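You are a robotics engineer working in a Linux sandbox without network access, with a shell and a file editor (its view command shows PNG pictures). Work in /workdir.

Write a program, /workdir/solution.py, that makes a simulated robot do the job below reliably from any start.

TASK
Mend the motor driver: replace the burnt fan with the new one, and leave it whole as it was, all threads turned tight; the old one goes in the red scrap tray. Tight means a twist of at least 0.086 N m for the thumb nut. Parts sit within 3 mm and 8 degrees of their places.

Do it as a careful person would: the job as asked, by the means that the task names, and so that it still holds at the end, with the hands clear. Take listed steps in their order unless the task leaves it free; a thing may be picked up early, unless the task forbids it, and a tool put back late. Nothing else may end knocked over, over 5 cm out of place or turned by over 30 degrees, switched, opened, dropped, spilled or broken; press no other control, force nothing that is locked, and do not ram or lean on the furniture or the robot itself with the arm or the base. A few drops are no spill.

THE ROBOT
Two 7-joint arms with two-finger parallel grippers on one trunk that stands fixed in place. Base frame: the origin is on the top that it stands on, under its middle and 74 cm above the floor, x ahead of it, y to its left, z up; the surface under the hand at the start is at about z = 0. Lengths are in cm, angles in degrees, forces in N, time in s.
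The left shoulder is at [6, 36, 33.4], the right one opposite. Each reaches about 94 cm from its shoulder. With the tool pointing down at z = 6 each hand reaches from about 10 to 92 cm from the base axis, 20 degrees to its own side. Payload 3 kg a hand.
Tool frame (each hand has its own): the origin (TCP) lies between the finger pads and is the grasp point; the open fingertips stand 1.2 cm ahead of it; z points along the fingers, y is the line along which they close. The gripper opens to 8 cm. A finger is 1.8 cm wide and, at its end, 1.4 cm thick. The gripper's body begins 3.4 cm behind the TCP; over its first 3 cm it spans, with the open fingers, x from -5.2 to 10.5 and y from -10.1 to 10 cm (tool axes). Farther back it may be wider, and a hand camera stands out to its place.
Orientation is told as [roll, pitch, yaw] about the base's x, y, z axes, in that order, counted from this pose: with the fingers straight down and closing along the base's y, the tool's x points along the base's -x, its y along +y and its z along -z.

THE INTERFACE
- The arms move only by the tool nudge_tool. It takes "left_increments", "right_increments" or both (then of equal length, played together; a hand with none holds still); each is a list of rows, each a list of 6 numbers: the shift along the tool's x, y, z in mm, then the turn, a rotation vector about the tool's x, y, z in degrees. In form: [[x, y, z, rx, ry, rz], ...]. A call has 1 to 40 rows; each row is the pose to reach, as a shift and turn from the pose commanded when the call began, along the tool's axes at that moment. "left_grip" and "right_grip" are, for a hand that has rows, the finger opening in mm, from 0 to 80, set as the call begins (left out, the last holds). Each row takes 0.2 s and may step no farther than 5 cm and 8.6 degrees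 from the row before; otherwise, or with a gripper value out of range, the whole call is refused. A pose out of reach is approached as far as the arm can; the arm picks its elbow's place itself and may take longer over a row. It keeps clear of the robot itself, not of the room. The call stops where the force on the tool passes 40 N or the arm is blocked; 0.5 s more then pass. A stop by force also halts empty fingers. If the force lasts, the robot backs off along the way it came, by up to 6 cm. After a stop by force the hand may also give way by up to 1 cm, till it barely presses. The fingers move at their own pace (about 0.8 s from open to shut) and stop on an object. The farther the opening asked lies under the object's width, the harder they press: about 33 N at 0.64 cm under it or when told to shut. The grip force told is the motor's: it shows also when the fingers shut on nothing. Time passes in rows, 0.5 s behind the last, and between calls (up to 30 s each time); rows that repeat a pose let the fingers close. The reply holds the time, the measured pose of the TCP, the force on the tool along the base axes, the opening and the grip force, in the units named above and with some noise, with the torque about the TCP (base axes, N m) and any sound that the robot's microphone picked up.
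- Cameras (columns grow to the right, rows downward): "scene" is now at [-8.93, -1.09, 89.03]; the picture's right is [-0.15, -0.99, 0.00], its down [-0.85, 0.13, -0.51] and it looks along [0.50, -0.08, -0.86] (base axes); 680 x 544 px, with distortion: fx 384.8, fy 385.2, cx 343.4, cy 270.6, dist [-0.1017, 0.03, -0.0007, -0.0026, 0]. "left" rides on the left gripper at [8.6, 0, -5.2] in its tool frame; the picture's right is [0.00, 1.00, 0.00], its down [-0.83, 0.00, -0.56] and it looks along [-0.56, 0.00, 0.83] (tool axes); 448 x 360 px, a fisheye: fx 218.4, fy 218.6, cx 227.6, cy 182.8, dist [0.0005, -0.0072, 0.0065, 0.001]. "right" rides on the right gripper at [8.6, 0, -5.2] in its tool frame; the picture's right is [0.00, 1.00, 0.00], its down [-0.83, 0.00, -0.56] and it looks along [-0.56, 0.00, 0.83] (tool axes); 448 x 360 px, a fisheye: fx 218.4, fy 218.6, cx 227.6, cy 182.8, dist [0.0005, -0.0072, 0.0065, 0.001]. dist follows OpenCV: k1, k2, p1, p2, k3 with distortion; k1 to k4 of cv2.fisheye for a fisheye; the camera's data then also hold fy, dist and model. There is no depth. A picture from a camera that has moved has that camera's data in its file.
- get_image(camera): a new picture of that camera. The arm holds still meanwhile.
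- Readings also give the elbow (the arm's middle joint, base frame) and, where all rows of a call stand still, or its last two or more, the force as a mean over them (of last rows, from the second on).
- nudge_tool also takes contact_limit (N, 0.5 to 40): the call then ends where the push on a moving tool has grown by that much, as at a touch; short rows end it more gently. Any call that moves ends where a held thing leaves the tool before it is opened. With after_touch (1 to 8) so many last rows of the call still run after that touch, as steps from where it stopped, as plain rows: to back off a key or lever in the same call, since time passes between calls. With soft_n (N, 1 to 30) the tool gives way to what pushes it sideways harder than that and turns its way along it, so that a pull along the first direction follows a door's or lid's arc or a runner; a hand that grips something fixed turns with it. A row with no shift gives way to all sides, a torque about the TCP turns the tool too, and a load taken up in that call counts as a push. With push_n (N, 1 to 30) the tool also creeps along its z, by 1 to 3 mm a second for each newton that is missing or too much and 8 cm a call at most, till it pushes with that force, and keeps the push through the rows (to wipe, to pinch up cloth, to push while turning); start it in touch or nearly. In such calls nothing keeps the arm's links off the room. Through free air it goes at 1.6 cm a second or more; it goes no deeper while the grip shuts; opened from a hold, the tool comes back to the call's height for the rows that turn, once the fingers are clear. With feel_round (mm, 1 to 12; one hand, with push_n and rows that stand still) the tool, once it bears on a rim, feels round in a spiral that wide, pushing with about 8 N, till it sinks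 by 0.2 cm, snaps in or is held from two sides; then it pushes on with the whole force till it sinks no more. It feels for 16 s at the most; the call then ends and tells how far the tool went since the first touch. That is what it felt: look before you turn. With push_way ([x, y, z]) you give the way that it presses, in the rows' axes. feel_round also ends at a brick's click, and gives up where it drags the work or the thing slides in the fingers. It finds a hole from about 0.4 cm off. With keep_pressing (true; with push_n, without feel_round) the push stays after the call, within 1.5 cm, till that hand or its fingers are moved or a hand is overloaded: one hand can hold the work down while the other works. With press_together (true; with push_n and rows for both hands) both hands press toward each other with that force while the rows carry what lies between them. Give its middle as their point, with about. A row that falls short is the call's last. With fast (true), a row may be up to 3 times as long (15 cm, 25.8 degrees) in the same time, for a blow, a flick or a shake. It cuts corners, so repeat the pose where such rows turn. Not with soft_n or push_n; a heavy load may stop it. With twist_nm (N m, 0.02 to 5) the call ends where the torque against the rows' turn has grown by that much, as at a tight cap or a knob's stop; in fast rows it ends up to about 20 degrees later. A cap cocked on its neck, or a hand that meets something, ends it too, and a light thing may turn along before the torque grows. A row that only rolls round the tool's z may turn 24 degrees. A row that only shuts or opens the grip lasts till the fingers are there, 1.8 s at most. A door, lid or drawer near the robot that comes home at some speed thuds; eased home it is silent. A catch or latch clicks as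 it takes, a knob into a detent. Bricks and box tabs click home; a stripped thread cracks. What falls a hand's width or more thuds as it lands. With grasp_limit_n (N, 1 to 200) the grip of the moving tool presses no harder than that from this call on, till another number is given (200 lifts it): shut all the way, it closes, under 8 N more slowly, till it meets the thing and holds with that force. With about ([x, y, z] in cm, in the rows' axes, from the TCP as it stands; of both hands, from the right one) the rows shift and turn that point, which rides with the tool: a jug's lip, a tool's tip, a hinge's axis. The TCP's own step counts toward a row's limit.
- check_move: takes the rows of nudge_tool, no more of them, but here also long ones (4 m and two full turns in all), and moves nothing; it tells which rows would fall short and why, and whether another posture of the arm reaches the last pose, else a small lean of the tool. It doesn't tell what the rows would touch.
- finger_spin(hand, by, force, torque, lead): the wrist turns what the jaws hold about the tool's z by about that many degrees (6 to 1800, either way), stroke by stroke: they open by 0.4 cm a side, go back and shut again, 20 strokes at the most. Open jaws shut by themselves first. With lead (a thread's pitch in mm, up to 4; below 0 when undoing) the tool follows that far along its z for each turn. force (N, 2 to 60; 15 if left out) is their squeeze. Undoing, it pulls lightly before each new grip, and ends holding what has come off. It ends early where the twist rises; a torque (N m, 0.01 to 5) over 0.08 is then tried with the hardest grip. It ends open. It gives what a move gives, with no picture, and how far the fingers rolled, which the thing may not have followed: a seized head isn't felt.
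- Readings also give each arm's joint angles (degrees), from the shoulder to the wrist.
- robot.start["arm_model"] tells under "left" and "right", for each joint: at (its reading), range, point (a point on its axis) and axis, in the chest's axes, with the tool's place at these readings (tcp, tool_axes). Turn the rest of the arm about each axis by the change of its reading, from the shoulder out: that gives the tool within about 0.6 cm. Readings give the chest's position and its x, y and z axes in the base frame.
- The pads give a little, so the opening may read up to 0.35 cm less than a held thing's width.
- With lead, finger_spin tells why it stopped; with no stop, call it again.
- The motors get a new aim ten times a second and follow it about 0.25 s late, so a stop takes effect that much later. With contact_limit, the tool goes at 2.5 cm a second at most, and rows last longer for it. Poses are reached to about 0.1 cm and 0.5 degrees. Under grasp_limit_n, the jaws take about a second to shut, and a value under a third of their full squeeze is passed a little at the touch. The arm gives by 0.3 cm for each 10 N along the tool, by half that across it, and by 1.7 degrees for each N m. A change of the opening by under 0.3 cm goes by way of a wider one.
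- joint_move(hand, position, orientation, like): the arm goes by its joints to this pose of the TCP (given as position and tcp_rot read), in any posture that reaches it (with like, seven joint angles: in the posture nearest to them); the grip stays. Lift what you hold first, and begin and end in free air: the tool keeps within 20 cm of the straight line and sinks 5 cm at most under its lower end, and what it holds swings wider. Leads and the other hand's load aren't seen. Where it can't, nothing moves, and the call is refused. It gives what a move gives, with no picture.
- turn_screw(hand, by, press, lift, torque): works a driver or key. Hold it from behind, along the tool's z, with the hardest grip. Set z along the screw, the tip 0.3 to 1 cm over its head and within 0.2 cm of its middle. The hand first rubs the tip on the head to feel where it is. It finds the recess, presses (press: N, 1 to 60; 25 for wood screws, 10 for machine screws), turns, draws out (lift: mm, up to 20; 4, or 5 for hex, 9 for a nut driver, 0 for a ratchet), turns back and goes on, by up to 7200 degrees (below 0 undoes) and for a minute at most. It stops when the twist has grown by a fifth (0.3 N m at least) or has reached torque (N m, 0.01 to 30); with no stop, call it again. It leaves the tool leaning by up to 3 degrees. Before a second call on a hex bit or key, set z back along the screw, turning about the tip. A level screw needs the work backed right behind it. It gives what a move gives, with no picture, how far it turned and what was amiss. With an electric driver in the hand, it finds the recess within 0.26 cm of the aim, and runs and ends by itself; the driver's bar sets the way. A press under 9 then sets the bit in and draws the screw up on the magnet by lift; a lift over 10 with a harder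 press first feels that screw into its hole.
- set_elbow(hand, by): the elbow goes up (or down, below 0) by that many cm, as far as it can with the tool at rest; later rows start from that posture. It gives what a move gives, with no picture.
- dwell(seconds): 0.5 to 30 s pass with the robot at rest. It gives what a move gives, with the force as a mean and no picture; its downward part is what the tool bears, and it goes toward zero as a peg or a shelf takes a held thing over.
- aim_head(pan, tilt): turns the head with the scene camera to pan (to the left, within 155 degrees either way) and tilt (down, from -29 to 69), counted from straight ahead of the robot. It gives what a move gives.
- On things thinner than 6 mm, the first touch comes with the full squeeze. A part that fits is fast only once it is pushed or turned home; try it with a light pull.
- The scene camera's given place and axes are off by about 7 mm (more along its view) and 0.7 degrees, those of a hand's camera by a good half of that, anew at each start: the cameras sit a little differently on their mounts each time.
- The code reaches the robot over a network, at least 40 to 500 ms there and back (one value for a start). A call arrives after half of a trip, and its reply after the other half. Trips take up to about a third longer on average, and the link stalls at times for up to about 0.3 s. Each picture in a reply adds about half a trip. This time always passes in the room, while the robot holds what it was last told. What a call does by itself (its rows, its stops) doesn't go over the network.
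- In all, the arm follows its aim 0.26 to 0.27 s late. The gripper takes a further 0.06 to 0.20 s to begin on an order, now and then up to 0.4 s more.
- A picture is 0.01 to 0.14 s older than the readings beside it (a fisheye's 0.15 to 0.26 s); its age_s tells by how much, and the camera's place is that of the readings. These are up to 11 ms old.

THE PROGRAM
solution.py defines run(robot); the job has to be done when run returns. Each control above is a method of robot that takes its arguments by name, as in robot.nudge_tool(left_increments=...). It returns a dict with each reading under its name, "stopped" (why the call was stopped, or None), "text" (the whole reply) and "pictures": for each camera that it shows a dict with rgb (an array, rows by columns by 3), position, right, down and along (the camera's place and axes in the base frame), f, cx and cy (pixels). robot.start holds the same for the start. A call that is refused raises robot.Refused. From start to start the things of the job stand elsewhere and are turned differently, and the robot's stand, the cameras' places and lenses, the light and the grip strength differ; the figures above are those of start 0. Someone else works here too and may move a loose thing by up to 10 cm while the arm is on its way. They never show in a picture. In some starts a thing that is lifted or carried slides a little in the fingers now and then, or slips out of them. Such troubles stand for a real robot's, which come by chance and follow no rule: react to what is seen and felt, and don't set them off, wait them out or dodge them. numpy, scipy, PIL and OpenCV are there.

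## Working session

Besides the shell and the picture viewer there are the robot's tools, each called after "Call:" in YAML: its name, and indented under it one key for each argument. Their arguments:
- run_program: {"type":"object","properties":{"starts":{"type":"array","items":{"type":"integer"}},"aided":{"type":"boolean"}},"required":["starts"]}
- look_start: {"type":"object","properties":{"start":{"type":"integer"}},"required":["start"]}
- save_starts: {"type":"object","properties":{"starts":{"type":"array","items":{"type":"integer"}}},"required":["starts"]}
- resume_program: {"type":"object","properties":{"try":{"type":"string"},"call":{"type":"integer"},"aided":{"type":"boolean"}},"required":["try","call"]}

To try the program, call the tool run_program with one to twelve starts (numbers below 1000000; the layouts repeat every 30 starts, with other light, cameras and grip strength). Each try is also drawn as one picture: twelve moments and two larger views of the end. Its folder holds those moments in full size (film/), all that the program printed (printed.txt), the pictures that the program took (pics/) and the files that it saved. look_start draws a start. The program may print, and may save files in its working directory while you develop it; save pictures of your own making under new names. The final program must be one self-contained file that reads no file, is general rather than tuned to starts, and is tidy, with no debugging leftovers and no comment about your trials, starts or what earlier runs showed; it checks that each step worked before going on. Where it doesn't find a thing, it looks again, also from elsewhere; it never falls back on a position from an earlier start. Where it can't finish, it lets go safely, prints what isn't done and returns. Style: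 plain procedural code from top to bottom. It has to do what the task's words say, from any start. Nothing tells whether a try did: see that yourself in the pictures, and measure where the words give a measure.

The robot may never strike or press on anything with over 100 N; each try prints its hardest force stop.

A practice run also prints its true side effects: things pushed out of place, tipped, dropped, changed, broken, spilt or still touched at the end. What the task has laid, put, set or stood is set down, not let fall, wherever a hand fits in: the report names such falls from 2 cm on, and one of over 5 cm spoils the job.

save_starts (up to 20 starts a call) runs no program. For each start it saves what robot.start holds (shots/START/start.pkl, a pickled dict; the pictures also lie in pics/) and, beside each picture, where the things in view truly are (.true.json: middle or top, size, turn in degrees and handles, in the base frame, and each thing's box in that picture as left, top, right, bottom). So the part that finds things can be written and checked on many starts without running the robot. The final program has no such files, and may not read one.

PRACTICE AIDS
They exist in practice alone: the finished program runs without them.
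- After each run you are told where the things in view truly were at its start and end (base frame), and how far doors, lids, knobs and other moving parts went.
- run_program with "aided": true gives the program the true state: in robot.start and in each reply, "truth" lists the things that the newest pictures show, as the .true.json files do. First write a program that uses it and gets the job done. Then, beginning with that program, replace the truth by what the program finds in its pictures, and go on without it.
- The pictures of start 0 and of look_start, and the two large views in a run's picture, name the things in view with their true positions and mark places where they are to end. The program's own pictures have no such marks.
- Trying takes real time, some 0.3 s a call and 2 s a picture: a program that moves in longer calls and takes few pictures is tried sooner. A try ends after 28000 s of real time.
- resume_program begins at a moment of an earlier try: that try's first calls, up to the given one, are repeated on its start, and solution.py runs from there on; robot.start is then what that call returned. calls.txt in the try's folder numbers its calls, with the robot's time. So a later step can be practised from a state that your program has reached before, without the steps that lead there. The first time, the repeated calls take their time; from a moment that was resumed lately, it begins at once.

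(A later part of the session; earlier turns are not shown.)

```bash
cd /workdir; python3 -c "
import json,pickle
for s in range(40):
    t=json.load(open(f'shots/{s}/pics/000_scene.true.json'))['things']
    d=pickle.load(open(f'shots/{s}/start.pkl','rb'))
    print('==',s,'L',d['left_position'],d['left_tcp_rot'],'R',d['right_position'],d['right_tcp_rot'],'head',d['head pan, tilt'],d['pictures']['scene']['rgb'].shape,d['pictures']['scene']['f'],d['pictures']['left']['rgb'].shape,d['pictures']['left']['f'],d['pictures']['left']['model'])
    print('   ',' | '.join(f\"{x['name']} {x.get('centre',x.get('top'))} {x.get('yaw')}\" + (f\" {x['size']}\" if x['name'] in('motor driver','new fan','scrap tray','spares tray') else '') for x in sorted(t,key=lambda x:x['name']) if x['name'] not in ('red scrap tray','new fan rotor','dust filter')))
"
```

```text
== 0 L [55.41, 8.0, 28.78] [0.0, 0.0, 0.0] R [52.52, -37.7, 35.95] [-0.2, 0.1, 0.1] head [-8.8, 59.4] (544, 680, 3) 384.8 (360, 448, 3) 218.4 fisheye
    burnt fan [26.7, -3.7, 6.0] -90.0 | fan guard [27.1, -3.7, 8.3] -90.0 | motor driver [26.0, -1.2, 4.8] -90.0 [15.0, 10.6, 9.6] | motor driver leaflet [47.8, -6.3, 13.3] -92.0 | new fan [21.9, 11.7, 1.0] 51.0 [5.0, 5.8, 2.0] | scrap tray [26.2, -28.9, 1.5] -84.0 [14.0, 12.5, 3.0] | spares tray [25.6, 25.4, 0.7] -65.0 [12.5, 12.5, 1.4] | thumb nut [25.1, -1.7, 9.5] -90.0 | thumb nut [29.1, -5.7, 9.5] -90.0
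== 1 L [58.66, 31.21, 36.25] [0.0, 0.0, 0.0] R [50.48, -13.94, 33.62] [0.0, 0.0, 0.0] head [-0.1, 65.6] (544, 680, 3) 363.7 (360, 448, 3) 218.4 fisheye
    burnt fan [31.7, 1.3, 6.0] -90.0 | fan guard [32.1, 1.3, 8.3] -90.0 | motor driver [31.0, 3.8, 4.8] -90.0 [15.0, 10.6, 9.6] | motor driver leaflet [60.9, 10.5, 13.3] -86.0 | new fan [25.2, 25.3, 1.4] -159.0 [5.0, 5.8, 2.0] | scrap tray [28.1, -23.5, 1.5] -71.0 [14.0, 12.5, 3.0] | thumb nut [30.1, 3.3, 9.5] -90.0 | thumb nut [34.1, -0.7, 9.5] -90.0
== 2 L [62.02, 8.84, 30.16] [0.0, 0.0, 0.0] R [50.24, -47.68, 31.18] [0.0, 0.0, 0.0] head [-33.2, 66.0] (544, 680, 3) 316.4 (360, 448, 3) 218.4 fisheye
    burnt fan [31.7, -8.7, 6.0] -90.0 | fan guard [32.1, -8.7, 8.3] -90.0 | motor driver [31.0, -6.2, 4.8] -90.0 [15.0, 10.6, 9.6] | motor driver leaflet [56.5, -17.9, 13.3] -83.0 | new fan [33.5, 7.7, 1.0] -178.0 [5.0, 5.8, 2.0] | scrap tray [32.5, -30.7, 1.5] -97.0 [14.0, 12.5, 3.0] | spares tray [32.1, 20.3, 0.7] -114.0 [12.5, 12.5, 1.4] | thumb nut [30.1, -6.7, 9.5] -90.0 | thumb nut [34.1, -10.7, 9.5] -90.0
== 3 L [56.96, 36.93, 31.89] [0.0, 0.0, 0.0] R [62.68, -22.19, 25.88] [0.0, 0.0, 0.0] head [-10.8, 66.2] (544, 680, 3) 291.2 (360, 448, 3) 218.4 fisheye
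    burnt fan [26.7, 6.3, 6.0] -90.0 | fan guard [27.1, 6.3, 8.3] -90.0 | motor driver leaflet [55.9, 4.2, 13.3] -91.0 | new fan [39.1, 7.0, 1.0] -23.0 [5.0, 5.8, 2.0] | thumb nut [25.1, 8.3, 9.5] -90.0 | thumb nut [29.1, 4.3, 9.5] -90.0
== 4 L [48.91, 24.61, 26.52] [0.0, 0.0, 0.0] R [46.74, -13.04, 25.95] [0.0, 0.0, 0.0] head [-12.6, 60.8] (544, 680, 3) 337.3 (360, 448, 3) 218.4 fisheye
    burnt fan [21.7, 1.3, 6.0] -90.0 | fan guard [22.1, 1.3, 8.3] -90.0 | motor driver [21.0, 3.8, 4.8] -90.0 [15.0, 10.6, 9.6] | motor driver leaflet [48.5, 1.0, 13.3] -87.0 | new fan [31.9, 18.2, 1.0] -26.0 [5.0, 5.8, 2.0] | scrap tray [24.4, -20.3, 1.5] -74.0 [14.0, 12.5, 3.0] | spares tray [18.9, 22.9, 0.7] -90.0 [12.5, 12.5, 1.4] | thumb nut [20.1, 3.3, 9.5] -90.0 | thumb nut [24.1, -0.7, 9.5] -90.0
== 5 L [50.82, 30.22, 32.48] [0.0, 0.0, 0.0] R [50.18, -16.31, 30.56] [0.0, 0.0, 0.0] head [-15.2, 52.3] (544, 680, 3) 288.8 (360, 448, 3) 218.4 fisheye
    burnt fan [31.7, 6.3, 6.0] -90.0 | fan guard [32.1, 6.3, 8.3] -90.0 | motor driver [31.0, 8.8, 4.8] -90.0 [15.0, 10.6, 9.6] | motor driver leaflet [58.6, 8.8, 13.3] -100.0 | new fan [37.1, 23.8, 1.0] -81.0 [5.0, 5.8, 2.0] | scrap tray [27.4, -19.7, 1.5] -67.0 [14.0, 12.5, 3.0] | spares tray [25.7, 36.6, 0.7] -98.0 [12.5, 12.5, 1.4] | thumb nut [30.1, 8.3, 9.5] -90.0 | thumb nut [34.1, 4.3, 9.5] -90.0
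== 6 L [51.23, 18.98, 35.44] [0.0, 0.0, 0.0] R [54.7, -31.5, 26.67] [0.0, 0.0, 0.0] head [-9.1, 69.9] (544, 680, 3) 342.7 (360, 448, 3) 218.4 fisheye
    burnt fan [26.7, -3.7, 6.0] -90.0 | fan guard [27.1, -3.7, 8.3] -90.0 | motor driver leaflet [52.0, -0.5, 13.3] -84.0 | new fan [14.3, 18.5, 1.0] 6.0 [5.0, 5.8, 2.0] | scrap tray [23.7, -21.4, 1.5] -70.0 [14.0, 12.5, 3.0] | spares tray [29.4, 25.0, 0.7] -59.0 [12.5, 12.5, 1.4] | thumb nut [25.1, -1.7, 9.5] -90.0 | thumb nut [29.1, -5.7, 9.5] -90.0
== 7 L [46.8, 32.33, 31.41] [0.0, 0.0, 0.0] R [50.5, -11.49, 32.41] [0.0, 0.0, 0.0] head [6.9, 67.9] (544, 680, 3) 307.4 (360, 448, 3) 218.4 fisheye
    burnt fan [26.7, 6.3, 6.0] -90.0 | fan guard [27.1, 6.3, 8.3] -90.0 | motor driver [26.0, 8.8, 4.8] -90.0 [15.0, 10.6, 9.6] | motor driver leaflet [49.5, 15.5, 13.3] -92.0 | new fan [20.4, 22.1, 1.0] 89.0 [5.0, 5.8, 2.0] | scrap tray [28.6, -22.1, 1.5] -67.0 [14.0, 12.5, 3.0] | spares tray [20.8, 34.1, 0.7] -90.0 [12.5, 12.5, 1.4] | thumb nut [25.1, 8.3, 9.5] -90.0 | thumb nut [29.1, 4.3, 9.5] -90.0
== 8 L [41.77, 37.36, 36.63] [0.0, 0.0, 0.0] R [54.99, -10.4, 32.22] [0.0, 0.0, 0.0] head [16.6, 68.7] (544, 680, 3) 348.0 (360, 448, 3) 218.4 fisheye
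    burnt fan [26.7, 6.3, 6.0] -90.0 | fan guard [27.1, 6.3, 8.3] -90.0 | motor driver leaflet [48.7, -3.8, 13.3] -92.0 | new fan [12.1, 23.3, 1.0] -167.0 [5.0, 5.8, 2.0] | scrap tray [23.9, -13.4, 1.5] -107.0 [14.0, 12.5, 3.0] | spares tray [29.7, 35.1, 0.7] -79.0 [12.5, 12.5, 1.4] | thumb nut [25.1, 8.3, 9.5] -90.0 | thumb nut [29.1, 4.3, 9.5] -90.0
== 9 L [60.68, 32.71, 26.31] [0.0, 0.0, 0.0] R [62.18, -22.11, 33.43] [0.0, 0.0, 0.0] head [-1.7, 62.5] (544, 680, 3) 380.6 (360, 448, 3) 218.4 fisheye
    burnt fan [31.7, 6.3, 6.0] -90.0 | fan guard [32.1, 6.3, 8.3] -90.0 | motor driver leaflet [59.7, 14.9, 13.3] -94.0 | new fan [42.5, 18.8, 1.0] -112.0 [5.0, 5.8, 2.0] | scrap tray [36.0, -21.2, 1.5] -78.0 [14.0, 12.5, 3.0] | spares tray [35.5, 33.6, 0.7] -59.0 [12.5, 12.5, 1.4] | thumb nut [30.1, 8.3, 9.5] -90.0 | thumb nut [34.1, 4.3, 9.5] -90.0
== 10 L [59.88, 17.29, 33.05] [0.0, 0.0, 0.0] R [50.93, -29.21, 33.87] [0.0, 0.0, 0.0] head [-7.0, 67.6] (544, 680, 3) 303.0 (360, 448, 3) 218.4 fisheye
    burnt fan [26.7, -3.7, 6.0] -90.0 | fan guard [27.1, -3.7, 8.3] -90.0 | motor driver leaflet [49.5, -2.1, 13.3] -89.0 | new fan [25.2, 25.5, 1.4] -79.0 [5.0, 5.8, 2.0] | scrap tray [25.1, -22.0, 1.5] -81.0 [14.0, 12.5, 3.0] | thumb nut [25.1, -1.7, 9.5] -90.0 | thumb nut [29.1, -5.7, 9.5] -90.0
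== 11 L [59.74, 20.95, 34.78] [0.0, 0.0, 0.0] R [50.06, -32.42, 25.87] [0.0, 0.0, 0.0] head [17.3, 60.9] (544, 680, 3) 289.5 (360, 448, 3) 218.4 fisheye
    burnt fan [26.7, -3.7, 6.0] -90.0 | fan guard [27.1, -3.7, 8.3] -90.0 | motor driver leaflet [49.9, 5.5, 13.3] -73.0 | new fan [9.3, 20.4, 1.0] 49.0 [5.0, 5.8, 2.0] | scrap tray [23.5, -22.0, 1.5] -62.0 [14.0, 12.5, 3.0] | thumb nut [25.1, -1.7, 9.5] -90.0 | thumb nut [29.1, -5.7, 9.5] -90.0
== 12 L [46.1, 31.03, 33.95] [0.0, 0.0, 0.0] R [54.83, -11.15, 31.12] [0.0, 0.0, 0.0] head [-6.3, 64.4] (544, 680, 3) 321.9 (360, 448, 3) 218.4 fisheye
    burnt fan [21.7, 6.3, 6.0] -90.0 | fan guard [22.1, 6.3, 8.3] -90.0 | motor driver leaflet [48.9, 9.6, 13.3] -100.0 | new fan [30.7, 24.0, 1.0] 9.0 [5.0, 5.8, 2.0] | spares tray [22.8, 33.4, 0.7] -104.0 [12.5, 12.5, 1.4] | thumb nut [20.1, 8.3, 9.5] -90.0 | thumb nut [24.1, 4.3, 9.5] -90.0
== 13 L [50.69, 44.11, 28.98] [0.0, 0.0, 0.0] R [61.74, -13.03, 28.07] [0.0, 0.0, 0.0] head [3.9, 64.4] (544, 680, 3) 332.2 (360, 448, 3) 218.4 fisheye
    burnt fan [31.7, 6.3, 6.0] -90.0 | fan guard [32.1, 6.3, 8.3] -90.0 | motor driver leaflet [59.9, 14.4, 13.3] -94.0 | new fan [41.5, 35.7, 1.0] 72.0 [5.0, 5.8, 2.0] | scrap tray [28.7, -11.9, 1.5] -98.0 [14.0, 12.5, 3.0] | spares tray [27.3, 28.9, 0.7] -93.0 [12.5, 12.5, 1.4] | thumb nut [30.1, 8.3, 9.5] -90.0 | thumb nut [34.1, 4.3, 9.5] -90.0
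== 14 L [53.92, 37.77, 33.1] [0.0, 0.0, 0.0] R [53.06, -9.78, 33.35] [0.0, 0.0, 0.0] head [-21.1, 60.5] (544, 680, 3) 372.5 (360, 448, 3) 218.4 fisheye
    burnt fan [31.7, 6.3, 6.0] -90.0 | fan guard [32.1, 6.3, 8.3] -90.0 | motor driver [31.0, 8.8, 4.8] -90.0 [15.0, 10.6, 9.6] | motor driver leaflet [56.4, -3.3, 13.3] -95.0 | new fan [20.0, 10.4, 1.0] 177.0 [5.0, 5.8, 2.0] | scrap tray [27.6, -18.8, 1.5] -101.0 [14.0, 12.5, 3.0] | spares tray [35.3, 34.9, 0.7] -105.0 [12.5, 12.5, 1.4] | thumb nut [30.1, 8.3, 9.5] -90.0 | thumb nut [34.1, 4.3, 9.5] -90.0
== 15 L [61.73, 31.42, 35.65] [0.0, 0.0, 0.0] R [48.7, -18.09, 33.26] [0.0, 0.0, 0.0] head [3.6, 60.6] (544, 680, 3) 365.8 (360, 448, 3) 218.4 fisheye
    burnt fan [31.7, 1.3, 6.0] -90.0 | fan guard [32.1, 1.3, 8.3] -90.0 | motor driver [31.0, 3.8, 4.8] -90.0 [15.0, 10.6, 9.6] | motor driver leaflet [58.9, 3.0, 13.3] -82.0 | new fan [41.0, 23.9, 1.0] -90.0 [5.0, 5.8, 2.0] | scrap tray [29.4, -20.5, 1.5] -102.0 [14.0, 12.5, 3.0] | thumb nut [30.1, 3.3, 9.5] -90.0 | thumb nut [34.1, -0.7, 9.5] -90.0
== 16 L [57.73, 32.52, 30.96] [0.0, 0.0, 0.0] R [58.71, -12.28, 29.87] [0.0, 0.0, 0.0] head [-0.2, 66.4] (544, 680, 3) 374.4 (360, 448, 3) 218.4 fisheye
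    burnt fan [26.7, 6.3, 6.0] -90.0 | fan guard [27.1, 6.3, 8.3] -90.0 | motor driver leaflet [55.5, 6.9, 13.3] -90.0 | new fan [38.9, 19.4, 1.0] 125.0 [5.0, 5.8, 2.0] | spares tray [30.8, 37.0, 0.7] -88.0 [12.5, 12.5, 1.4] | thumb nut [25.1, 8.3, 9.5] -90.0 | thumb nut [29.1, 4.3, 9.5] -90.0
== 17 L [56.05, 30.77, 30.22] [0.0, 0.0, 0.0] R [64.11, -24.29, 28.24] [0.0, 0.0, 0.0] head [2.9, 65.8] (544, 680, 3) 315.7 (360, 448, 3) 218.4 fisheye
    burnt fan [31.7, 1.3, 6.0] -90.0 | fan guard [32.1, 1.3, 8.3] -90.0 | motor driver leaflet [51.7, -1.0, 13.3] -94.0 | new fan [31.0, 17.8, 1.0] 82.0 [5.0, 5.8, 2.0] | scrap tray [31.0, -22.6, 1.5] -84.0 [14.0, 12.5, 3.0] | spares tray [30.7, 31.7, 0.7] -95.0 [12.5, 12.5, 1.4] | thumb nut [30.1, 3.3, 9.5] -90.0 | thumb nut [34.1, -0.7, 9.5] -90.0
== 18 L [51.99, 20.72, 26.44] [0.0, 0.0, 0.0] R [45.17, -36.0, 26.41] [0.0, 0.0, 0.0] head [-8.6, 66.6] (544, 680, 3) 324.1 (360, 448, 3) 218.4 fisheye
    burnt fan [26.7, -3.7, 6.0] -90.0 | fan guard [27.1, -3.7, 8.3] -90.0 | motor driver [26.0, -1.2, 4.8] -90.0 [15.0, 10.6, 9.6] | motor driver leaflet [49.4, -14.7, 13.3] -77.0 | new fan [34.8, 32.1, 1.0] -148.0 [5.0, 5.8, 2.0] | scrap tray [21.8, -29.5, 1.5] -81.0 [14.0, 12.5, 3.0] | spares tray [27.4, 26.3, 0.7] -61.0 [12.5, 12.5, 1.4] | thumb nut [25.1, -1.7, 9.5] -90.0 | thumb nut [29.1, -5.7, 9.5] -90.0
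== 19 L [46.4, 28.9, 32.1] [0.0, 0.0, 0.0] R [50.3, -14.54, 33.73] [0.0, 0.0, 0.0] head [-4.6, 64.7] (544, 680, 3) 343.9 (360, 448, 3) 218.4 fisheye
    burnt fan [31.7, 6.3, 6.0] -90.0 | fan guard [32.1, 6.3, 8.3] -90.0 | motor driver [31.0, 8.8, 4.8] -90.0 [15.0, 10.6, 9.6] | motor driver leaflet [52.0, -6.0, 13.3] -89.0 | new fan [33.2, 23.1, 1.0] 160.0 [5.0, 5.8, 2.0] | scrap tray [30.0, -19.8, 1.5] -103.0 [14.0, 12.5, 3.0] | spares tray [36.0, 34.9, 0.7] -86.0 [12.5, 12.5, 1.4] | thumb nut [30.1, 8.3, 9.5] -90.0 | thumb nut [34.1, 4.3, 9.5] -90.0
== 20 L [58.46, 13.35, 26.03] [0.0, 0.0, 0.1] R [46.24, -27.56, 32.17] [0.0, 0.0, 0.0] head [4.6, 61.3] (544, 680, 3) 297.3 (360, 448, 3) 218.4 fisheye
    burnt fan [26.7, -3.7, 6.0] -90.0 | fan guard [27.1, -3.7, 8.3] -90.0 | motor driver [26.0, -1.2, 4.8] -90.0 [15.0, 10.6, 9.6] | motor driver leaflet [47.2, -8.9, 13.3] -83.0 | new fan [23.3, 20.8, 1.4] -72.0 [5.0, 5.8, 2.0] | scrap tray [21.8, -21.7, 1.5] -86.0 [14.0, 12.5, 3.0] | spares tray [23.8, 18.5, 0.7] -61.0 [12.5, 12.5, 1.4] | thumb nut [25.1, -1.7, 9.5] -90.0 | thumb nut [29.1, -5.7, 9.5] -90.0
== 21 L [52.35, 15.05, 35.89] [0.0, 0.0, 0.0] R [48.34, -26.12, 32.55] [0.0, 0.0, 0.0] head [6.3, 67.3] (544, 680, 3) 350.3 (360, 448, 3) 218.4 fisheye
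    burnt fan [26.7, -3.7, 6.0] -90.0 | fan guard [27.1, -3.7, 8.3] -90.0 | motor driver [26.0, -1.2, 4.8] -90.0 [15.0, 10.6, 9.6] | motor driver leaflet [52.1, -9.1, 13.3] -84.0 | new fan [23.6, 23.5, 1.4] -71.0 [5.0, 5.8, 2.0] | scrap tray [30.9, -25.5, 1.5] -88.0 [14.0, 12.5, 3.0] | thumb nut [25.1, -1.7, 9.5] -90.0 | thumb nut [29.1, -5.7, 9.5] -90.0
== 22 L [57.74, 30.73, 32.22] [0.0, 0.0, 0.0] R [53.63, -11.81, 36.72] [0.0, 0.0, 0.0] head [-14.5, 64.5] (544, 680, 3) 336.5 (360, 448, 3) 218.4 fisheye
    burnt fan [26.7, 6.3, 6.0] -90.0 | fan guard [27.1, 6.3, 8.3] -90.0 | motor driver leaflet [56.1, 6.3, 13.3] -89.0 | new fan [38.3, 11.6, 1.0] -127.0 [5.0, 5.8, 2.0] | scrap tray [31.0, -22.0, 1.5] -70.0 [14.0, 12.5, 3.0] | thumb nut [25.1, 8.3, 9.5] -90.0 | thumb nut [29.1, 4.3, 9.5] -90.0
== 23 L [58.95, 21.76, 33.05] [0.0, 0.0, 0.0] R [60.48, -30.46, 35.71] [0.0, 0.0, 0.0] head [-0.5, 60.4] (544, 680, 3) 301.8 (360, 448, 3) 218.4 fisheye
    burnt fan [31.7, 1.3, 6.0] -90.0 | fan guard [32.1, 1.3, 8.3] -90.0 | motor driver leaflet [54.4, -9.4, 13.3] -91.0 | new fan [18.1, 13.0, 1.0] -82.0 [5.0, 5.8, 2.0] | spares tray [31.0, 31.7, 0.7] -99.0 [12.5, 12.5, 1.4] | thumb nut [30.1, 3.3, 9.5] -90.0 | thumb nut [34.1, -0.7, 9.5] -90.0
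== 24 L [44.47, 31.99, 36.22] [0.0, 0.0, 0.0] R [58.92, -11.89, 26.62] [0.0, 0.0, 0.0] head [-14.3, 69.6] (544, 680, 3) 355.4 (360, 448, 3) 218.4 fisheye
    burnt fan [26.7, 6.3, 6.0] -90.0 | fan guard [27.1, 6.3, 8.3] -90.0 | motor driver leaflet [53.8, 11.1, 13.3] -82.0 | new fan [13.4, 17.4, 1.0] -89.0 [5.0, 5.8, 2.0] | scrap tray [30.1, -21.8, 1.5] -87.0 [14.0, 12.5, 3.0] | spares tray [24.4, 31.0, 0.7] -85.0 [12.5, 12.5, 1.4] | thumb nut [25.1, 8.3, 9.5] -90.0 | thumb nut [29.1, 4.3, 9.5] -90.0
== 25 L [66.31, 17.06, 29.24] [0.0, 0.0, 0.0] R [43.67, -31.29, 28.35] [0.0, 0.0, 0.0] head [8.6, 59.7] (544, 680, 3) 332.8 (360, 448, 3) 218.4 fisheye
    burnt fan [31.7, -3.7, 6.0] -90.0 | fan guard [32.1, -3.7, 8.3] -90.0 | motor driver [31.0, -1.2, 4.8] -90.0 [15.0, 10.6, 9.6] | motor driver leaflet [54.5, 2.1, 13.3] -80.0 | new fan [35.9, 12.4, 1.0] 93.0 [5.0, 5.8, 2.0] | scrap tray [28.9, -24.7, 1.5] -72.0 [14.0, 12.5, 3.0] | thumb nut [30.1, -1.7, 9.5] -90.0 | thumb nut [34.1, -5.7, 9.5] -90.0
== 26 L [62.85, 30.75, 34.1] [0.0, 0.0, 0.0] R [64.36, -21.74, 32.13] [0.0, 0.0, 0.0] head [-9.3, 62.1] (544, 680, 3) 284.2 (360, 448, 3) 218.4 fisheye
    burnt fan [31.7, 1.3, 6.0] -90.0 | fan guard [32.1, 1.3, 8.3] -90.0 | motor driver leaflet [52.6, 8.7, 13.3] -85.0 | new fan [31.7, 29.7, 1.4] -163.0 [5.0, 5.8, 2.0] | thumb nut [30.1, 3.3, 9.5] -90.0 | thumb nut [34.1, -0.7, 9.5] -90.0
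== 27 L [66.65, 3.5, 33.74] [0.0, 0.0, 0.0] R [48.18, -31.19, 35.38] [0.0, 0.0, 0.0] head [-13.6, 61.0] (544, 680, 3) 308.7 (360, 448, 3) 218.4 fisheye
    burnt fan [31.7, -8.7, 6.0] -90.0 | fan guard [32.1, -8.7, 8.3] -90.0 | motor driver [31.0, -6.2, 4.8] -90.0 [15.0, 10.6, 9.6] | motor driver leaflet [61.1, -12.5, 13.3] -87.0 | new fan [42.9, 10.9, 1.0] -173.0 [5.0, 5.8, 2.0] | scrap tray [36.1, -35.5, 1.5] -119.0 [14.0, 12.5, 3.0] | thumb nut [30.1, -6.7, 9.5] -90.0 | thumb nut [34.1, -10.7, 9.5] -90.0
== 28 L [60.84, 33.25, 36.37] [0.0, 0.0, 0.0] R [57.74, -8.9, 30.33] [0.0, 0.0, 0.0] head [-8.9, 60.8] (544, 680, 3) 306.2 (360, 448, 3) 218.4 fisheye
    burnt fan [26.7, 6.3, 6.0] -90.0 | fan guard [27.1, 6.3, 8.3] -90.0 | motor driver leaflet [51.5, 8.6, 13.3] -72.0 | new fan [20.8, 23.5, 1.0] -105.0 [5.0, 5.8, 2.0] | thumb nut [25.1, 8.3, 9.5] -90.0 | thumb nut [29.1, 4.3, 9.5] -90.0
== 29 L [57.2, 36.7, 34.79] [0.0, 0.0, 0.0] R [47.56, -9.58, 26.58] [0.0, 0.0, 0.0] head [-7.0, 64.4] (544, 680, 3) 356.2 (360, 448, 3) 218.4 fisheye
    burnt fan [31.7, 6.3, 6.0] -90.0 | fan guard [32.1, 6.3, 8.3] -90.0 | motor driver [31.0, 8.8, 4.8] -90.0 [15.0, 10.6, 9.6] | motor driver leaflet [54.1, -5.9, 13.3] -97.0 | new fan [16.4, 21.4, 1.0] 68.0 [5.0, 5.8, 2.0] | scrap tray [30.9, -19.3, 1.5] -86.0 [14.0, 12.5, 3.0] | thumb nut [30.1, 8.3, 9.5] -90.0 | thumb nut [34.1, 4.3, 9.5] -90.0
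== 30 L [53.22, 17.39, 28.82] [0.0, 0.0, 0.0] R [55.62, -41.45, 30.75] [0.0, 0.0, 0.0] head [-15.9, 59.4] (544, 680, 3) 305.8 (360, 448, 3) 218.4 fisheye
    burnt fan [26.7, -3.7, 6.0] -90.0 | fan guard [27.1, -3.7, 8.3] -90.0 | motor driver [26.0, -1.2, 4.8] -90.0 [15.0, 10.6, 9.6] | motor driver leaflet [47.8, -6.3, 13.3] -92.0 | new fan [21.9, 11.7, 1.0] 51.0 [5.0, 5.8, 2.0] | scrap tray [26.2, -28.9, 1.5] -84.0 [14.0, 12.5, 3.0] | spares tray [25.6, 25.4, 0.7] -65.0 [12.5, 12.5, 1.4] | thumb nut [25.1, -1.7, 9.5] -90.0 | thumb nut [29.1, -5.7, 9.5] -90.0
== 31 L [48.7, 28.04, 35.85] [0.0, 0.0, 0.0] R [60.55, -25.19, 32.6] [0.0, 0.0, 0.0] head [-10.0, 66.4] (544, 680, 3) 326.9 (360, 448, 3) 218.4 fisheye
    burnt fan [31.7, 1.3, 6.0] -90.0 | fan guard [32.1, 1.3, 8.3] -90.0 | motor driver leaflet [60.9, 10.5, 13.3] -86.0 | new fan [25.2, 25.3, 1.4] -159.0 [5.0, 5.8, 2.0] | spares tray [23.9, 27.0, 0.7] -93.0 [12.5, 12.5, 1.4] | thumb nut [30.1, 3.3, 9.5] -90.0 | thumb nut [34.1, -0.7, 9.5] -90.0
== 32 L [58.98, 11.71, 35.09] [0.0, 0.0, 0.0] R [45.03, -30.73, 28.27] [0.0, 0.0, 0.0] head [-13.5, 62.4] (544, 680, 3) 338.1 (360, 448, 3) 218.4 fisheye
    burnt fan [31.7, -8.7, 6.0] -90.0 | fan guard [32.1, -8.7, 8.3] -90.0 | motor driver [31.0, -6.2, 4.8] -90.0 [15.0, 10.6, 9.6] | motor driver leaflet [56.5, -17.9, 13.3] -83.0 | new fan [33.5, 7.7, 1.0] -178.0 [5.0, 5.8, 2.0] | scrap tray [32.5, -30.7, 1.5] -97.0 [14.0, 12.5, 3.0] | spares tray [32.1, 20.3, 0.7] -114.0 [12.5, 12.5, 1.4] | thumb nut [30.1, -6.7, 9.5] -90.0 | thumb nut [34.1, -10.7, 9.5] -90.0
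== 33 L [55.38, 38.02, 27.18] [0.0, 0.0, 0.0] R [63.0, -21.37, 34.56] [0.0, 0.0, 0.0] head [1.3, 65.9] (544, 680, 3) 353.6 (360, 448, 3) 218.4 fisheye
    burnt fan [26.7, 6.3, 6.0] -90.0 | fan guard [27.1, 6.3, 8.3] -90.0 | motor driver leaflet [55.9, 4.2, 13.3] -91.0 | new fan [39.1, 7.0, 1.0] -23.0 [5.0, 5.8, 2.0] | spares tray [23.9, 27.6, 0.7] -65.0 [12.5, 12.5, 1.4] | thumb nut [25.1, 8.3, 9.5] -90.0 | thumb nut [29.1, 4.3, 9.5] -90.0
== 34 L [54.64, 30.29, 29.54] [0.0, 0.0, 0.0] R [55.78, -23.65, 33.3] [0.0, 0.0, 0.0] head [-2.9, 66.2] (544, 680, 3) 378.3 (360, 448, 3) 218.4 fisheye
    burnt fan [21.7, 1.3, 6.0] -90.0 | fan guard [22.1, 1.3, 8.3] -90.0 | motor driver leaflet [48.5, 1.0, 13.3] -87.0 | new fan [31.9, 18.2, 1.0] -26.0 [5.0, 5.8, 2.0] | thumb nut [20.1, 3.3, 9.5] -90.0 | thumb nut [24.1, -0.7, 9.5] -90.0
== 35 L [50.73, 40.08, 26.15] [0.0, 0.0, 0.0] R [66.03, -13.41, 36.21] [0.0, 0.0, 0.0] head [-3.9, 65.2] (544, 680, 3) 296.0 (360, 448, 3) 218.4 fisheye
    burnt fan [31.7, 6.3, 6.0] -90.0 | fan guard [32.1, 6.3, 8.3] -90.0 | motor driver [31.0, 8.8, 4.8] -90.0 [15.0, 10.6, 9.6] | motor driver leaflet [58.6, 8.8, 13.3] -100.0 | new fan [37.1, 23.8, 1.0] -81.0 [5.0, 5.8, 2.0] | spares tray [25.8, 36.6, 0.7] -98.0 [12.5, 12.5, 1.4] | thumb nut [30.1, 8.3, 9.5] -90.0 | thumb nut [34.1, 4.3, 9.5] -90.0
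== 36 L [61.21, 12.89, 29.34] [0.0, 0.0, 0.0] R [45.42, -30.14, 35.8] [0.0, 0.0, 0.0] head [-6.6, 67.8] (544, 680, 3) 332.7 (360, 448, 3) 218.4 fisheye
    burnt fan [26.7, -3.7, 6.0] -90.0 | fan guard [27.1, -3.7, 8.3] -90.0 | motor driver leaflet [52.0, -0.5, 13.3] -84.0 | new fan [14.3, 18.5, 1.0] 6.0 [5.0, 5.8, 2.0] | scrap tray [23.7, -21.4, 1.5] -70.0 [14.0, 12.5, 3.0] | spares tray [29.4, 25.0, 0.7] -59.0 [12.5, 12.5, 1.4] | thumb nut [25.1, -1.7, 9.5] -90.0 | thumb nut [29.1, -5.7, 9.5] -90.0
== 37 L [49.31, 37.06, 25.98] [0.0, 0.0, 0.0] R [63.95, -17.71, 31.22] [0.0, 0.0, 0.0] head [-6.2, 66.1] (544, 680, 3) 329.8 (360, 448, 3) 218.4 fisheye
    burnt fan [26.7, 6.3, 6.0] -90.0 | fan guard [27.1, 6.3, 8.3] -90.0 | motor driver [26.0, 8.8, 4.8] -90.0 [15.0, 10.6, 9.6] | motor driver leaflet [49.5, 15.5, 13.3] -92.0 | new fan [20.4, 22.1, 1.0] 89.0 [5.0, 5.8, 2.0] | spares tray [20.8, 34.1, 0.7] -90.0 [12.5, 12.5, 1.4] | thumb nut [25.1, 8.3, 9.5] -90.0 | thumb nut [29.1, 4.3, 9.5] -90.0
== 38 L [46.2, 32.5, 34.03] [0.0, 0.0, 0.0] R [59.92, -8.95, 29.87] [0.0, 0.0, 0.0] head [14.9, 64.5] (544, 680, 3) 288.6 (360, 448, 3) 218.4 fisheye
    burnt fan [26.7, 6.3, 6.0] -90.0 | fan guard [27.1, 6.3, 8.3] -90.0 | motor driver [26.0, 8.8, 4.8] -90.0 [15.0, 10.6, 9.6] | motor driver leaflet [48.7, -3.8, 13.3] -92.0 | new fan [12.1, 23.3, 1.0] -167.0 [5.0, 5.8, 2.0] | spares tray [29.7, 35.1, 0.7] -79.0 [12.5, 12.5, 1.4] | thumb nut [25.1, 8.3, 9.5] -90.0 | thumb nut [29.1, 4.3, 9.5] -90.0
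== 39 L [54.73, 37.19, 26.76] [0.0, 0.0, 0.0] R [61.33, -21.28, 32.85] [0.0, 0.0, 0.0] head [-5.6, 60.2] (544, 680, 3) 341.0 (360, 448, 3) 218.4 fisheye
    burnt fan [31.7, 6.3, 6.0] -90.0 | fan guard [32.1, 6.3, 8.3] -90.0 | motor driver [31.0, 8.8, 4.8] -90.0 [15.0, 10.6, 9.6] | motor driver leaflet [59.7, 14.9, 13.3] -94.0 | new fan [42.5, 18.8, 1.0] -112.0 [5.0, 5.8, 2.0] | scrap tray [36.0, -21.2, 1.5] -78.0 [14.0, 12.5, 3.0] | spares tray [35.5, 33.6, 0.7] -59.0 [12.5, 12.5, 1.4] | thumb nut [30.1, 8.3, 9.5] -90.0 | thumb nut [34.1, 4.3, 9.5] -90.0
```

```bash
cd /workdir; mkdir -p dev; cat > dev/geo.py <<'EOF'
import numpy as np, cv2, json, pickle
def project(cam, P):
    P=np.atleast_2d(np.asarray(P,float))-np.asarray(cam['position'])
    x=P@np.asarray(cam['right']); y=P@np.asarray(cam['down']); z=P@np.asarray(cam['along'])
    d=np.asarray(cam.get('dist',[0]*5))
    if cam.get('model')=='fisheye':
        r=np.hypot(x,y); th=np.arctan2(r,z); t2=th*th
        td=th*(1+t2*(d[0]+t2*(d[1]+t2*(d[2]+t2*d[3]))))
        s=td/np.maximum(r,1e-9); u=x*s; v=y*s
    else:
        a=x/z;b=y/z;r2=a*a+b*b
        k=1+r2*(d[0]+r2*(d[1]+r2*d[4]))
        u=a*k+2*d[2]*a*b+d[3]*(r2+2*a*a); v=b*k+d[2]*(r2+2*b*b)+2*d[3]*a*b
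    return np.stack([cam['f']*u+cam['cx'],cam.get('fy',cam['f'])*v+cam['cy']],-1)
def ortho(cam,img,x0,x1,y0,y1,z,res):
    # rows: x descending, cols: y descending
    xs=np.arange(x1,x0,-res); ys=np.arange(y1,y0,-res)
    X,Y=np.meshgrid(xs,ys,indexing='ij')
    uv=project(cam,np.stack([X.ravel(),Y.ravel(),np.full(X.size,z)],-1)).reshape(*X.shape,2).astype(np.float32)
    return cv2.remap(img,uv[...,0],uv[...,1],cv2.INTER_CUBIC)
EOF
python3 -c "
import sys; sys.path.insert(0,'dev')
from geo import *
for g in range(2):
    ims=[]
    for s in range(15*g,15*g+15):
        d=pickle.load(open(f'shots/{s}/start.pkl','rb')); c=d['pictures']['scene']
        im=ortho(c,c['rgb'][...,::-1].copy(),-5,60,-50,50,1,0.2)
        cv2.putText(im,str(s),(10,30),0,1,(0,255,255),2)
        ims.append(im)
    cv2.imwrite(f'/tmp/m{g}.png',np.vstack([np.hstack(ims[i:i+3]) for i in range(0,15,3)]))
"
```

```text
(no output)
```

View /tmp/m0.png

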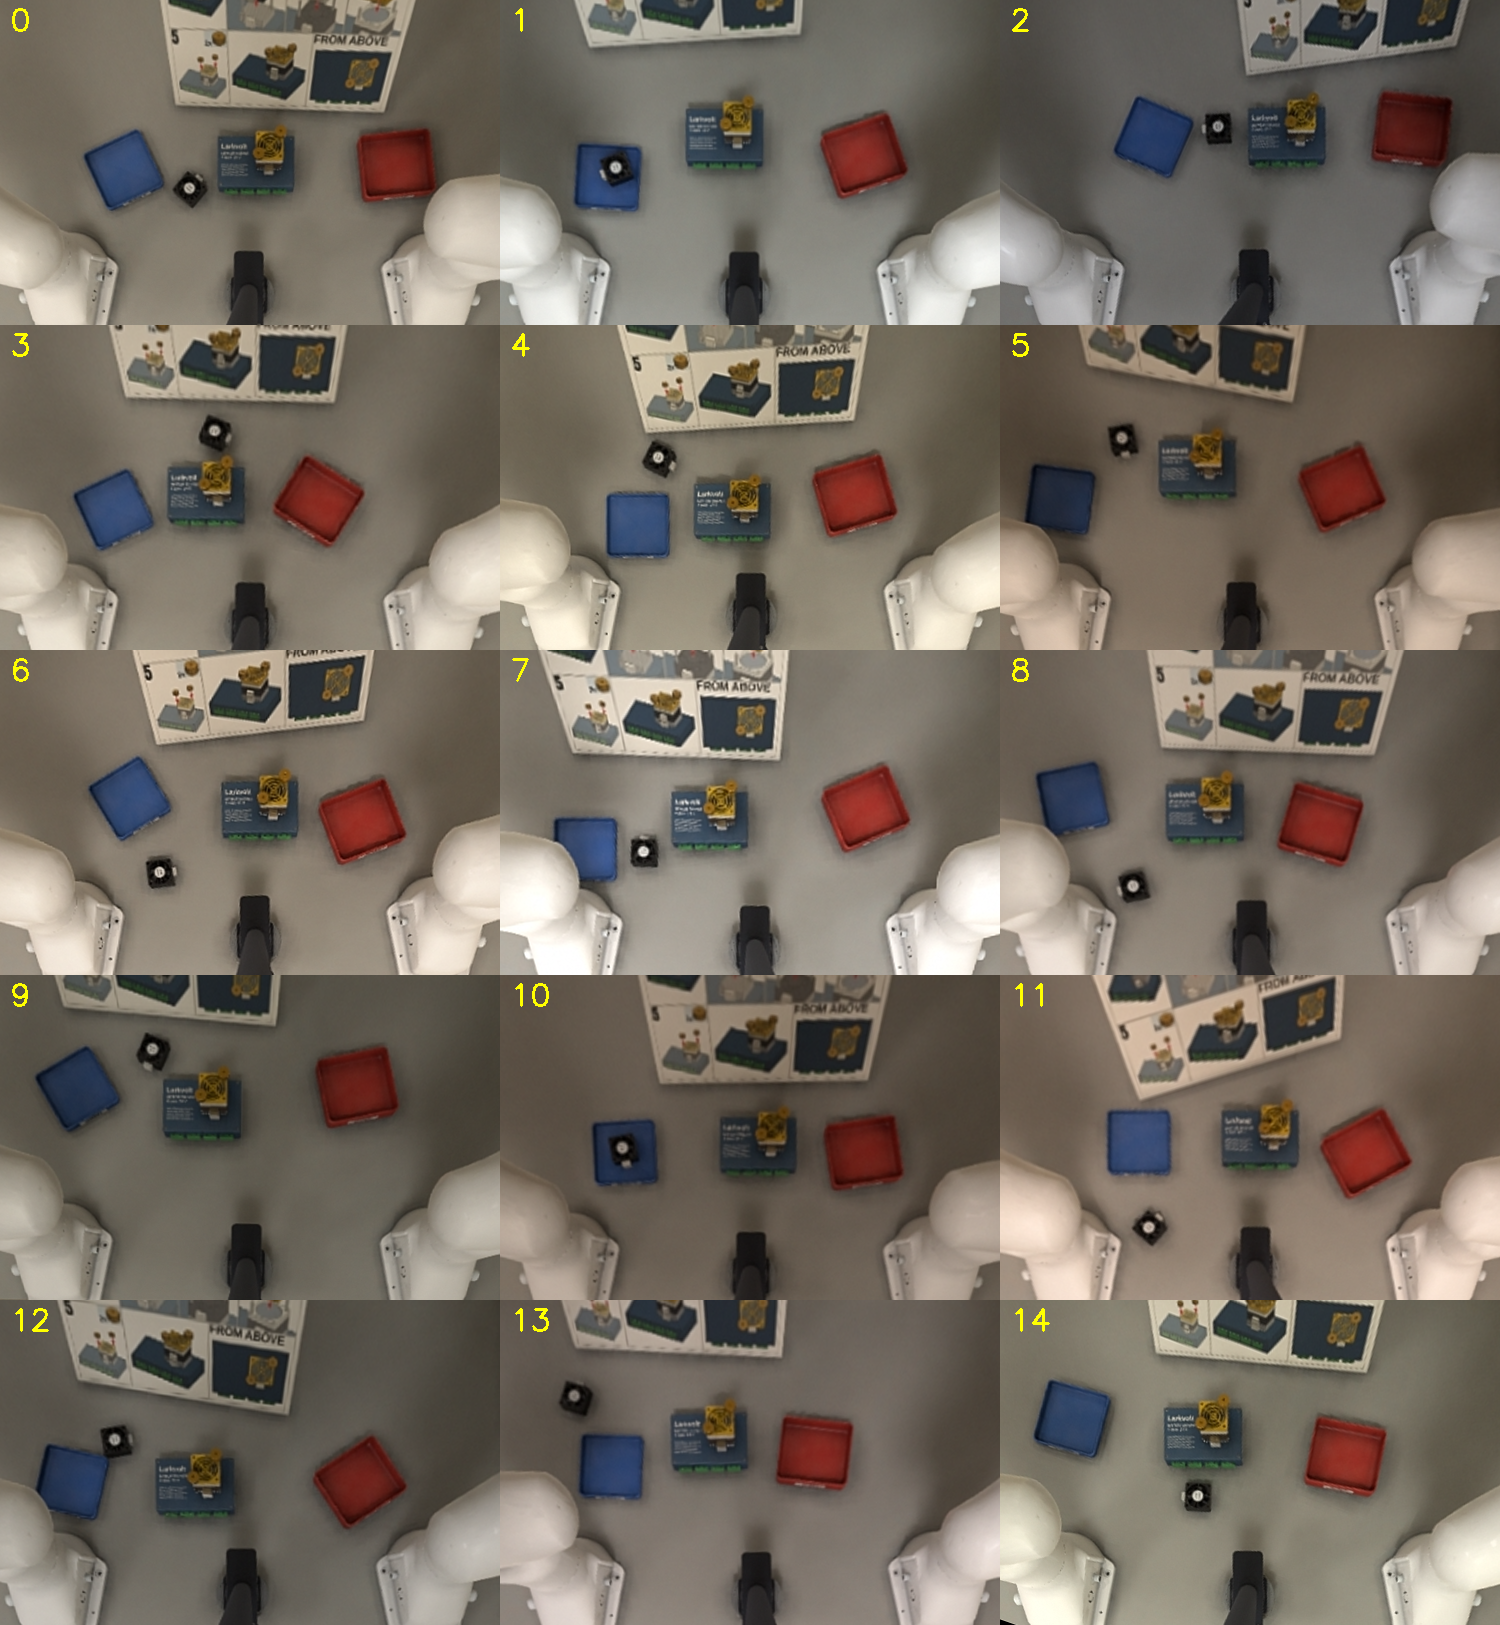

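View /tmp/m1.png

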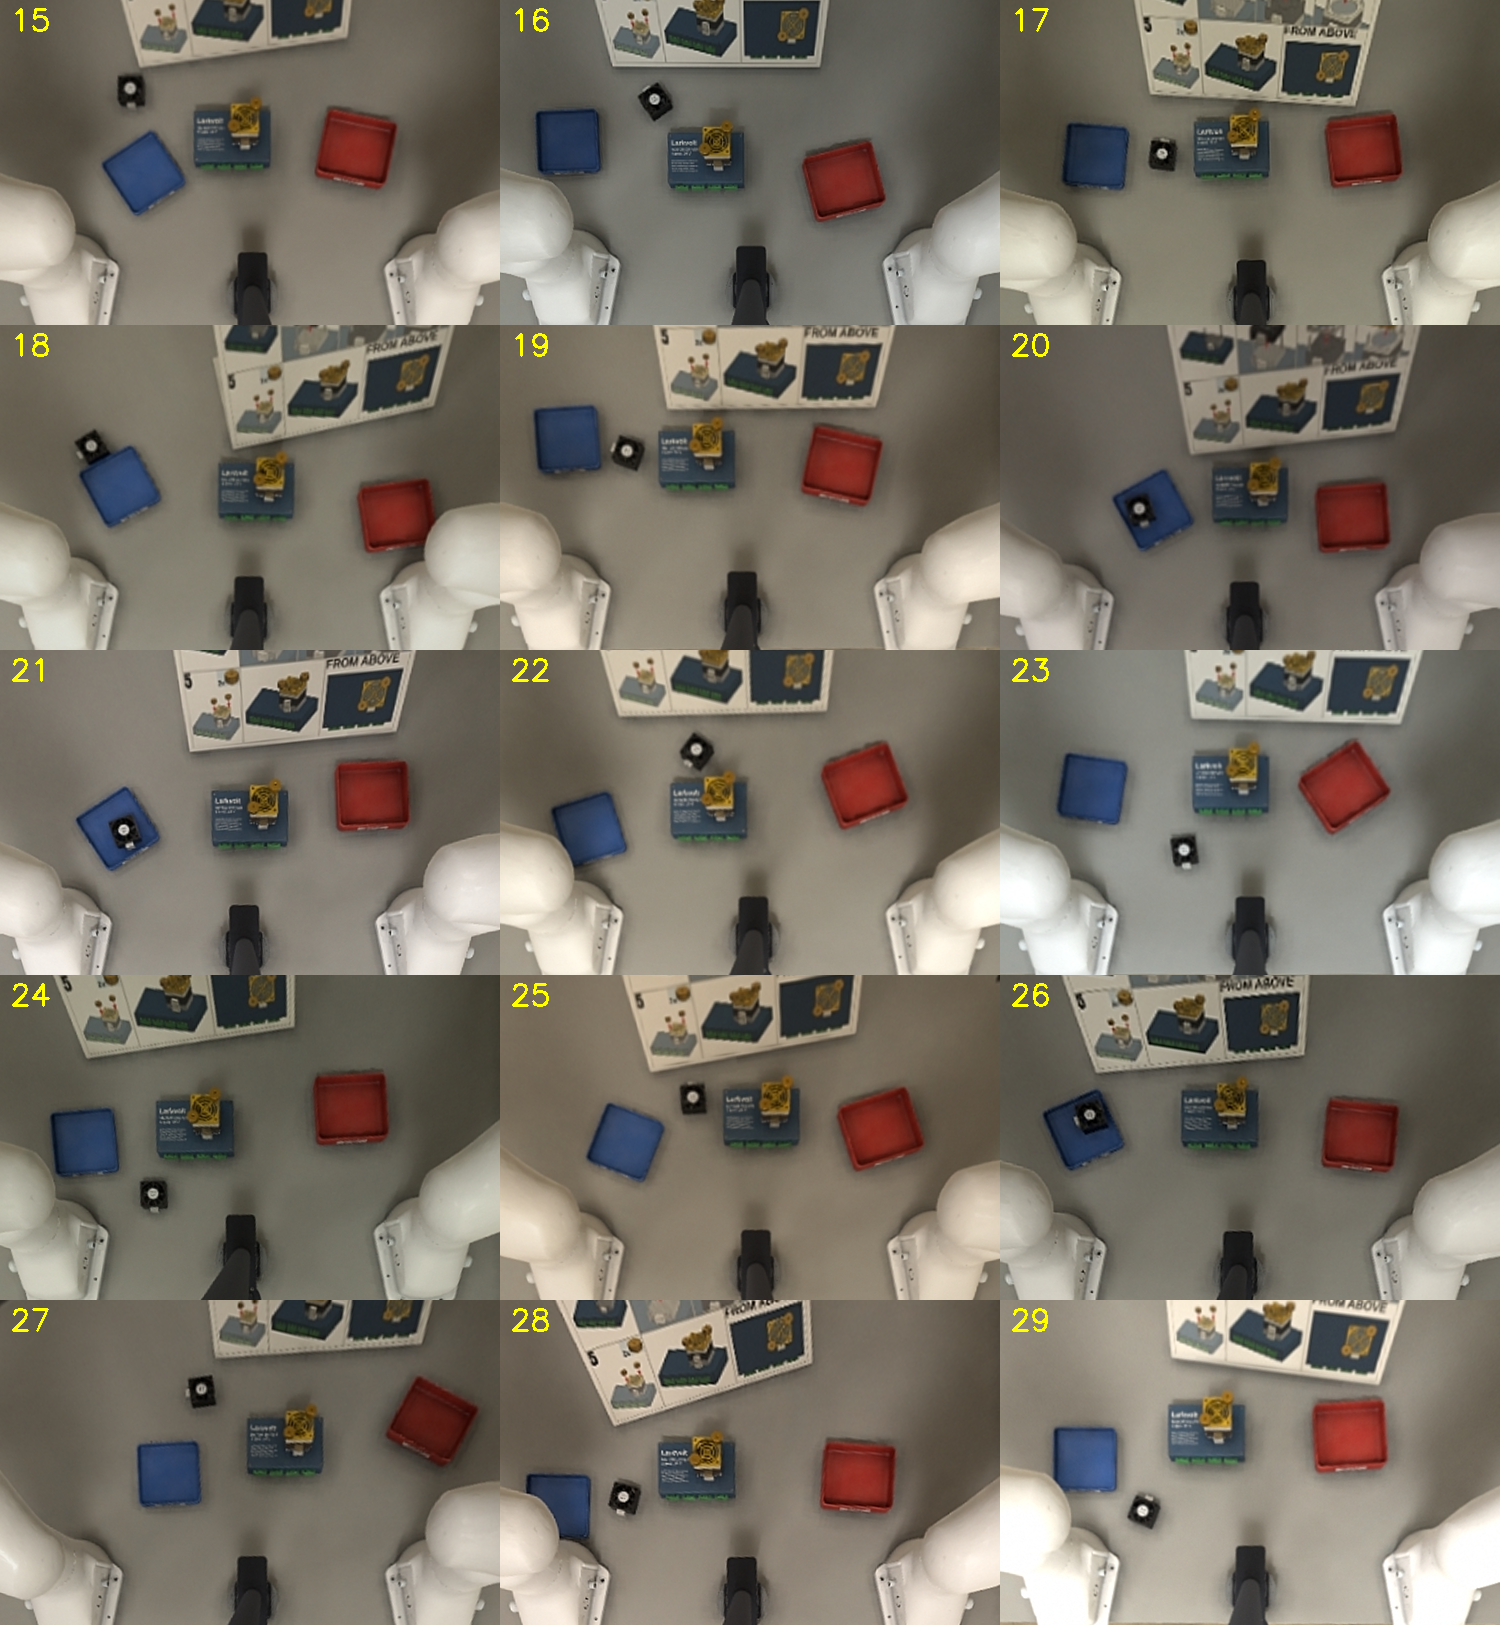

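```bash
cd /workdir; cat > dev/base.py <<'EOF'
import numpy as np, cv2, json, pickle
from scipy.spatial.transform import Rotation as Rot
DOWN = np.diag([-1.0, 1.0, -1.0])
S = {}
def note(r):
    S.update({k: v for k, v in r.items() if k not in ('pictures',)})
    return r
def ori(yaw=0, pitch=0, roll=0):
    return Rot.from_euler('xyz', [roll, pitch, yaw], degrees=True).as_matrix() @ DOWN
def pose(h):
    return np.array(S[h + '_position'], float), Rot.from_euler('xyz', S[h + '_tcp_rot'], degrees=True).as_matrix() @ DOWN
def rows_to(h, p, R, step=4.0, turn=8.0):
    p0, R0 = pose(h)
    d = R0.T @ (np.array(p) - p0) * 10
    rv = Rot.from_matrix(R0.T @ R).as_rotvec(degrees=True)
    n = int(max(1, np.ceil(np.linalg.norm(d) / (step * 10)), np.ceil(np.linalg.norm(rv) / turn)))
    return [[float(v) for v in np.r_[d, rv] * (i + 1) / n] for i in range(n)]
def move(robot, h, p, R=None, grip=None, step=4.0, hold=0, **kw):
    if R is None: R = pose(h)[1]
    rows = rows_to(h, p, R, step)
    rows += [rows[-1]] * hold
    a = {h + '_increments': rows}
    if grip is not None: a[h + '_grip'] = grip
    r = note(robot.nudge_tool(**a, **kw))
    show(h, r, 'move->%s' % np.round(p, 2))
    return r
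def show(h, r, tag=''):
    print(tag, 't', r['time_s'], r[h + '_position'], r[h + '_tcp_rot'], 'F', r[h + '_ft_force'], 'T', r[h + '_ft_torque'], 'gap', r[h + '_finger_gap'], r[h + '_finger_force'], 'stop', r['stopped'], list(r.get('pictures', {})))
def thing(r, name):
    return [t for t in r['truth'] if t['name'] == name]
EOF
cat dev/base.py > solution.py; cat >> solution.py <<'EOF'
def run(robot):
    note(robot.start)
    print(robot.start.keys())
    print(robot.start['truth'])
    print([m for m in dir(robot) if not m.startswith('_')])
    h='left'
    move(robot,h,[55,8,34])
    r=move(robot,h,[27.1,-3.7,34])
    print(r['text'])
    print(r.keys())
    for p,yaw in (([27.1,-3.7,20],0),([27.1,-3.7,14],0),([27.1,-3.7,12],0),([30,-3.7,14],0),([27.1,-3.7,13],-45),([27.1,-3.7,13],-90),([27.1,-3.7,13],40)):
        move(robot,h,p,ori(yaw))
        r=note(robot.get_image(camera=h)); show(h,r,'img')
    print(r['text'])
    move(robot,h,[21.6,12,14],ori(0))
    note(robot.get_image(camera=h))
    move(robot,h,[21.6,12,9],ori(0))
    note(robot.get_image(camera=h))
    move(robot,h,[21.6,12,9],ori(-39))
    note(robot.get_image(camera=h))
    move(robot,h,[27,12,20],ori(0))
    # view the left gripper with the right camera
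    move(robot,'right',[30,-37,36])
    move(robot,'right',[30,-12,30],ori(90,-30))
    note(robot.get_image(camera='right'))
    move(robot,h,[27,12,20],ori(-90))
    note(robot.get_image(camera='right'))
    note(robot.get_image(camera='scene'))
    move(robot,h,[27,25,30],ori(0))
    move(robot,'right',[32,-8,25],ori(0,-30))
    note(robot.get_image(camera='right'))
EOF
```

```text
(no output)
```

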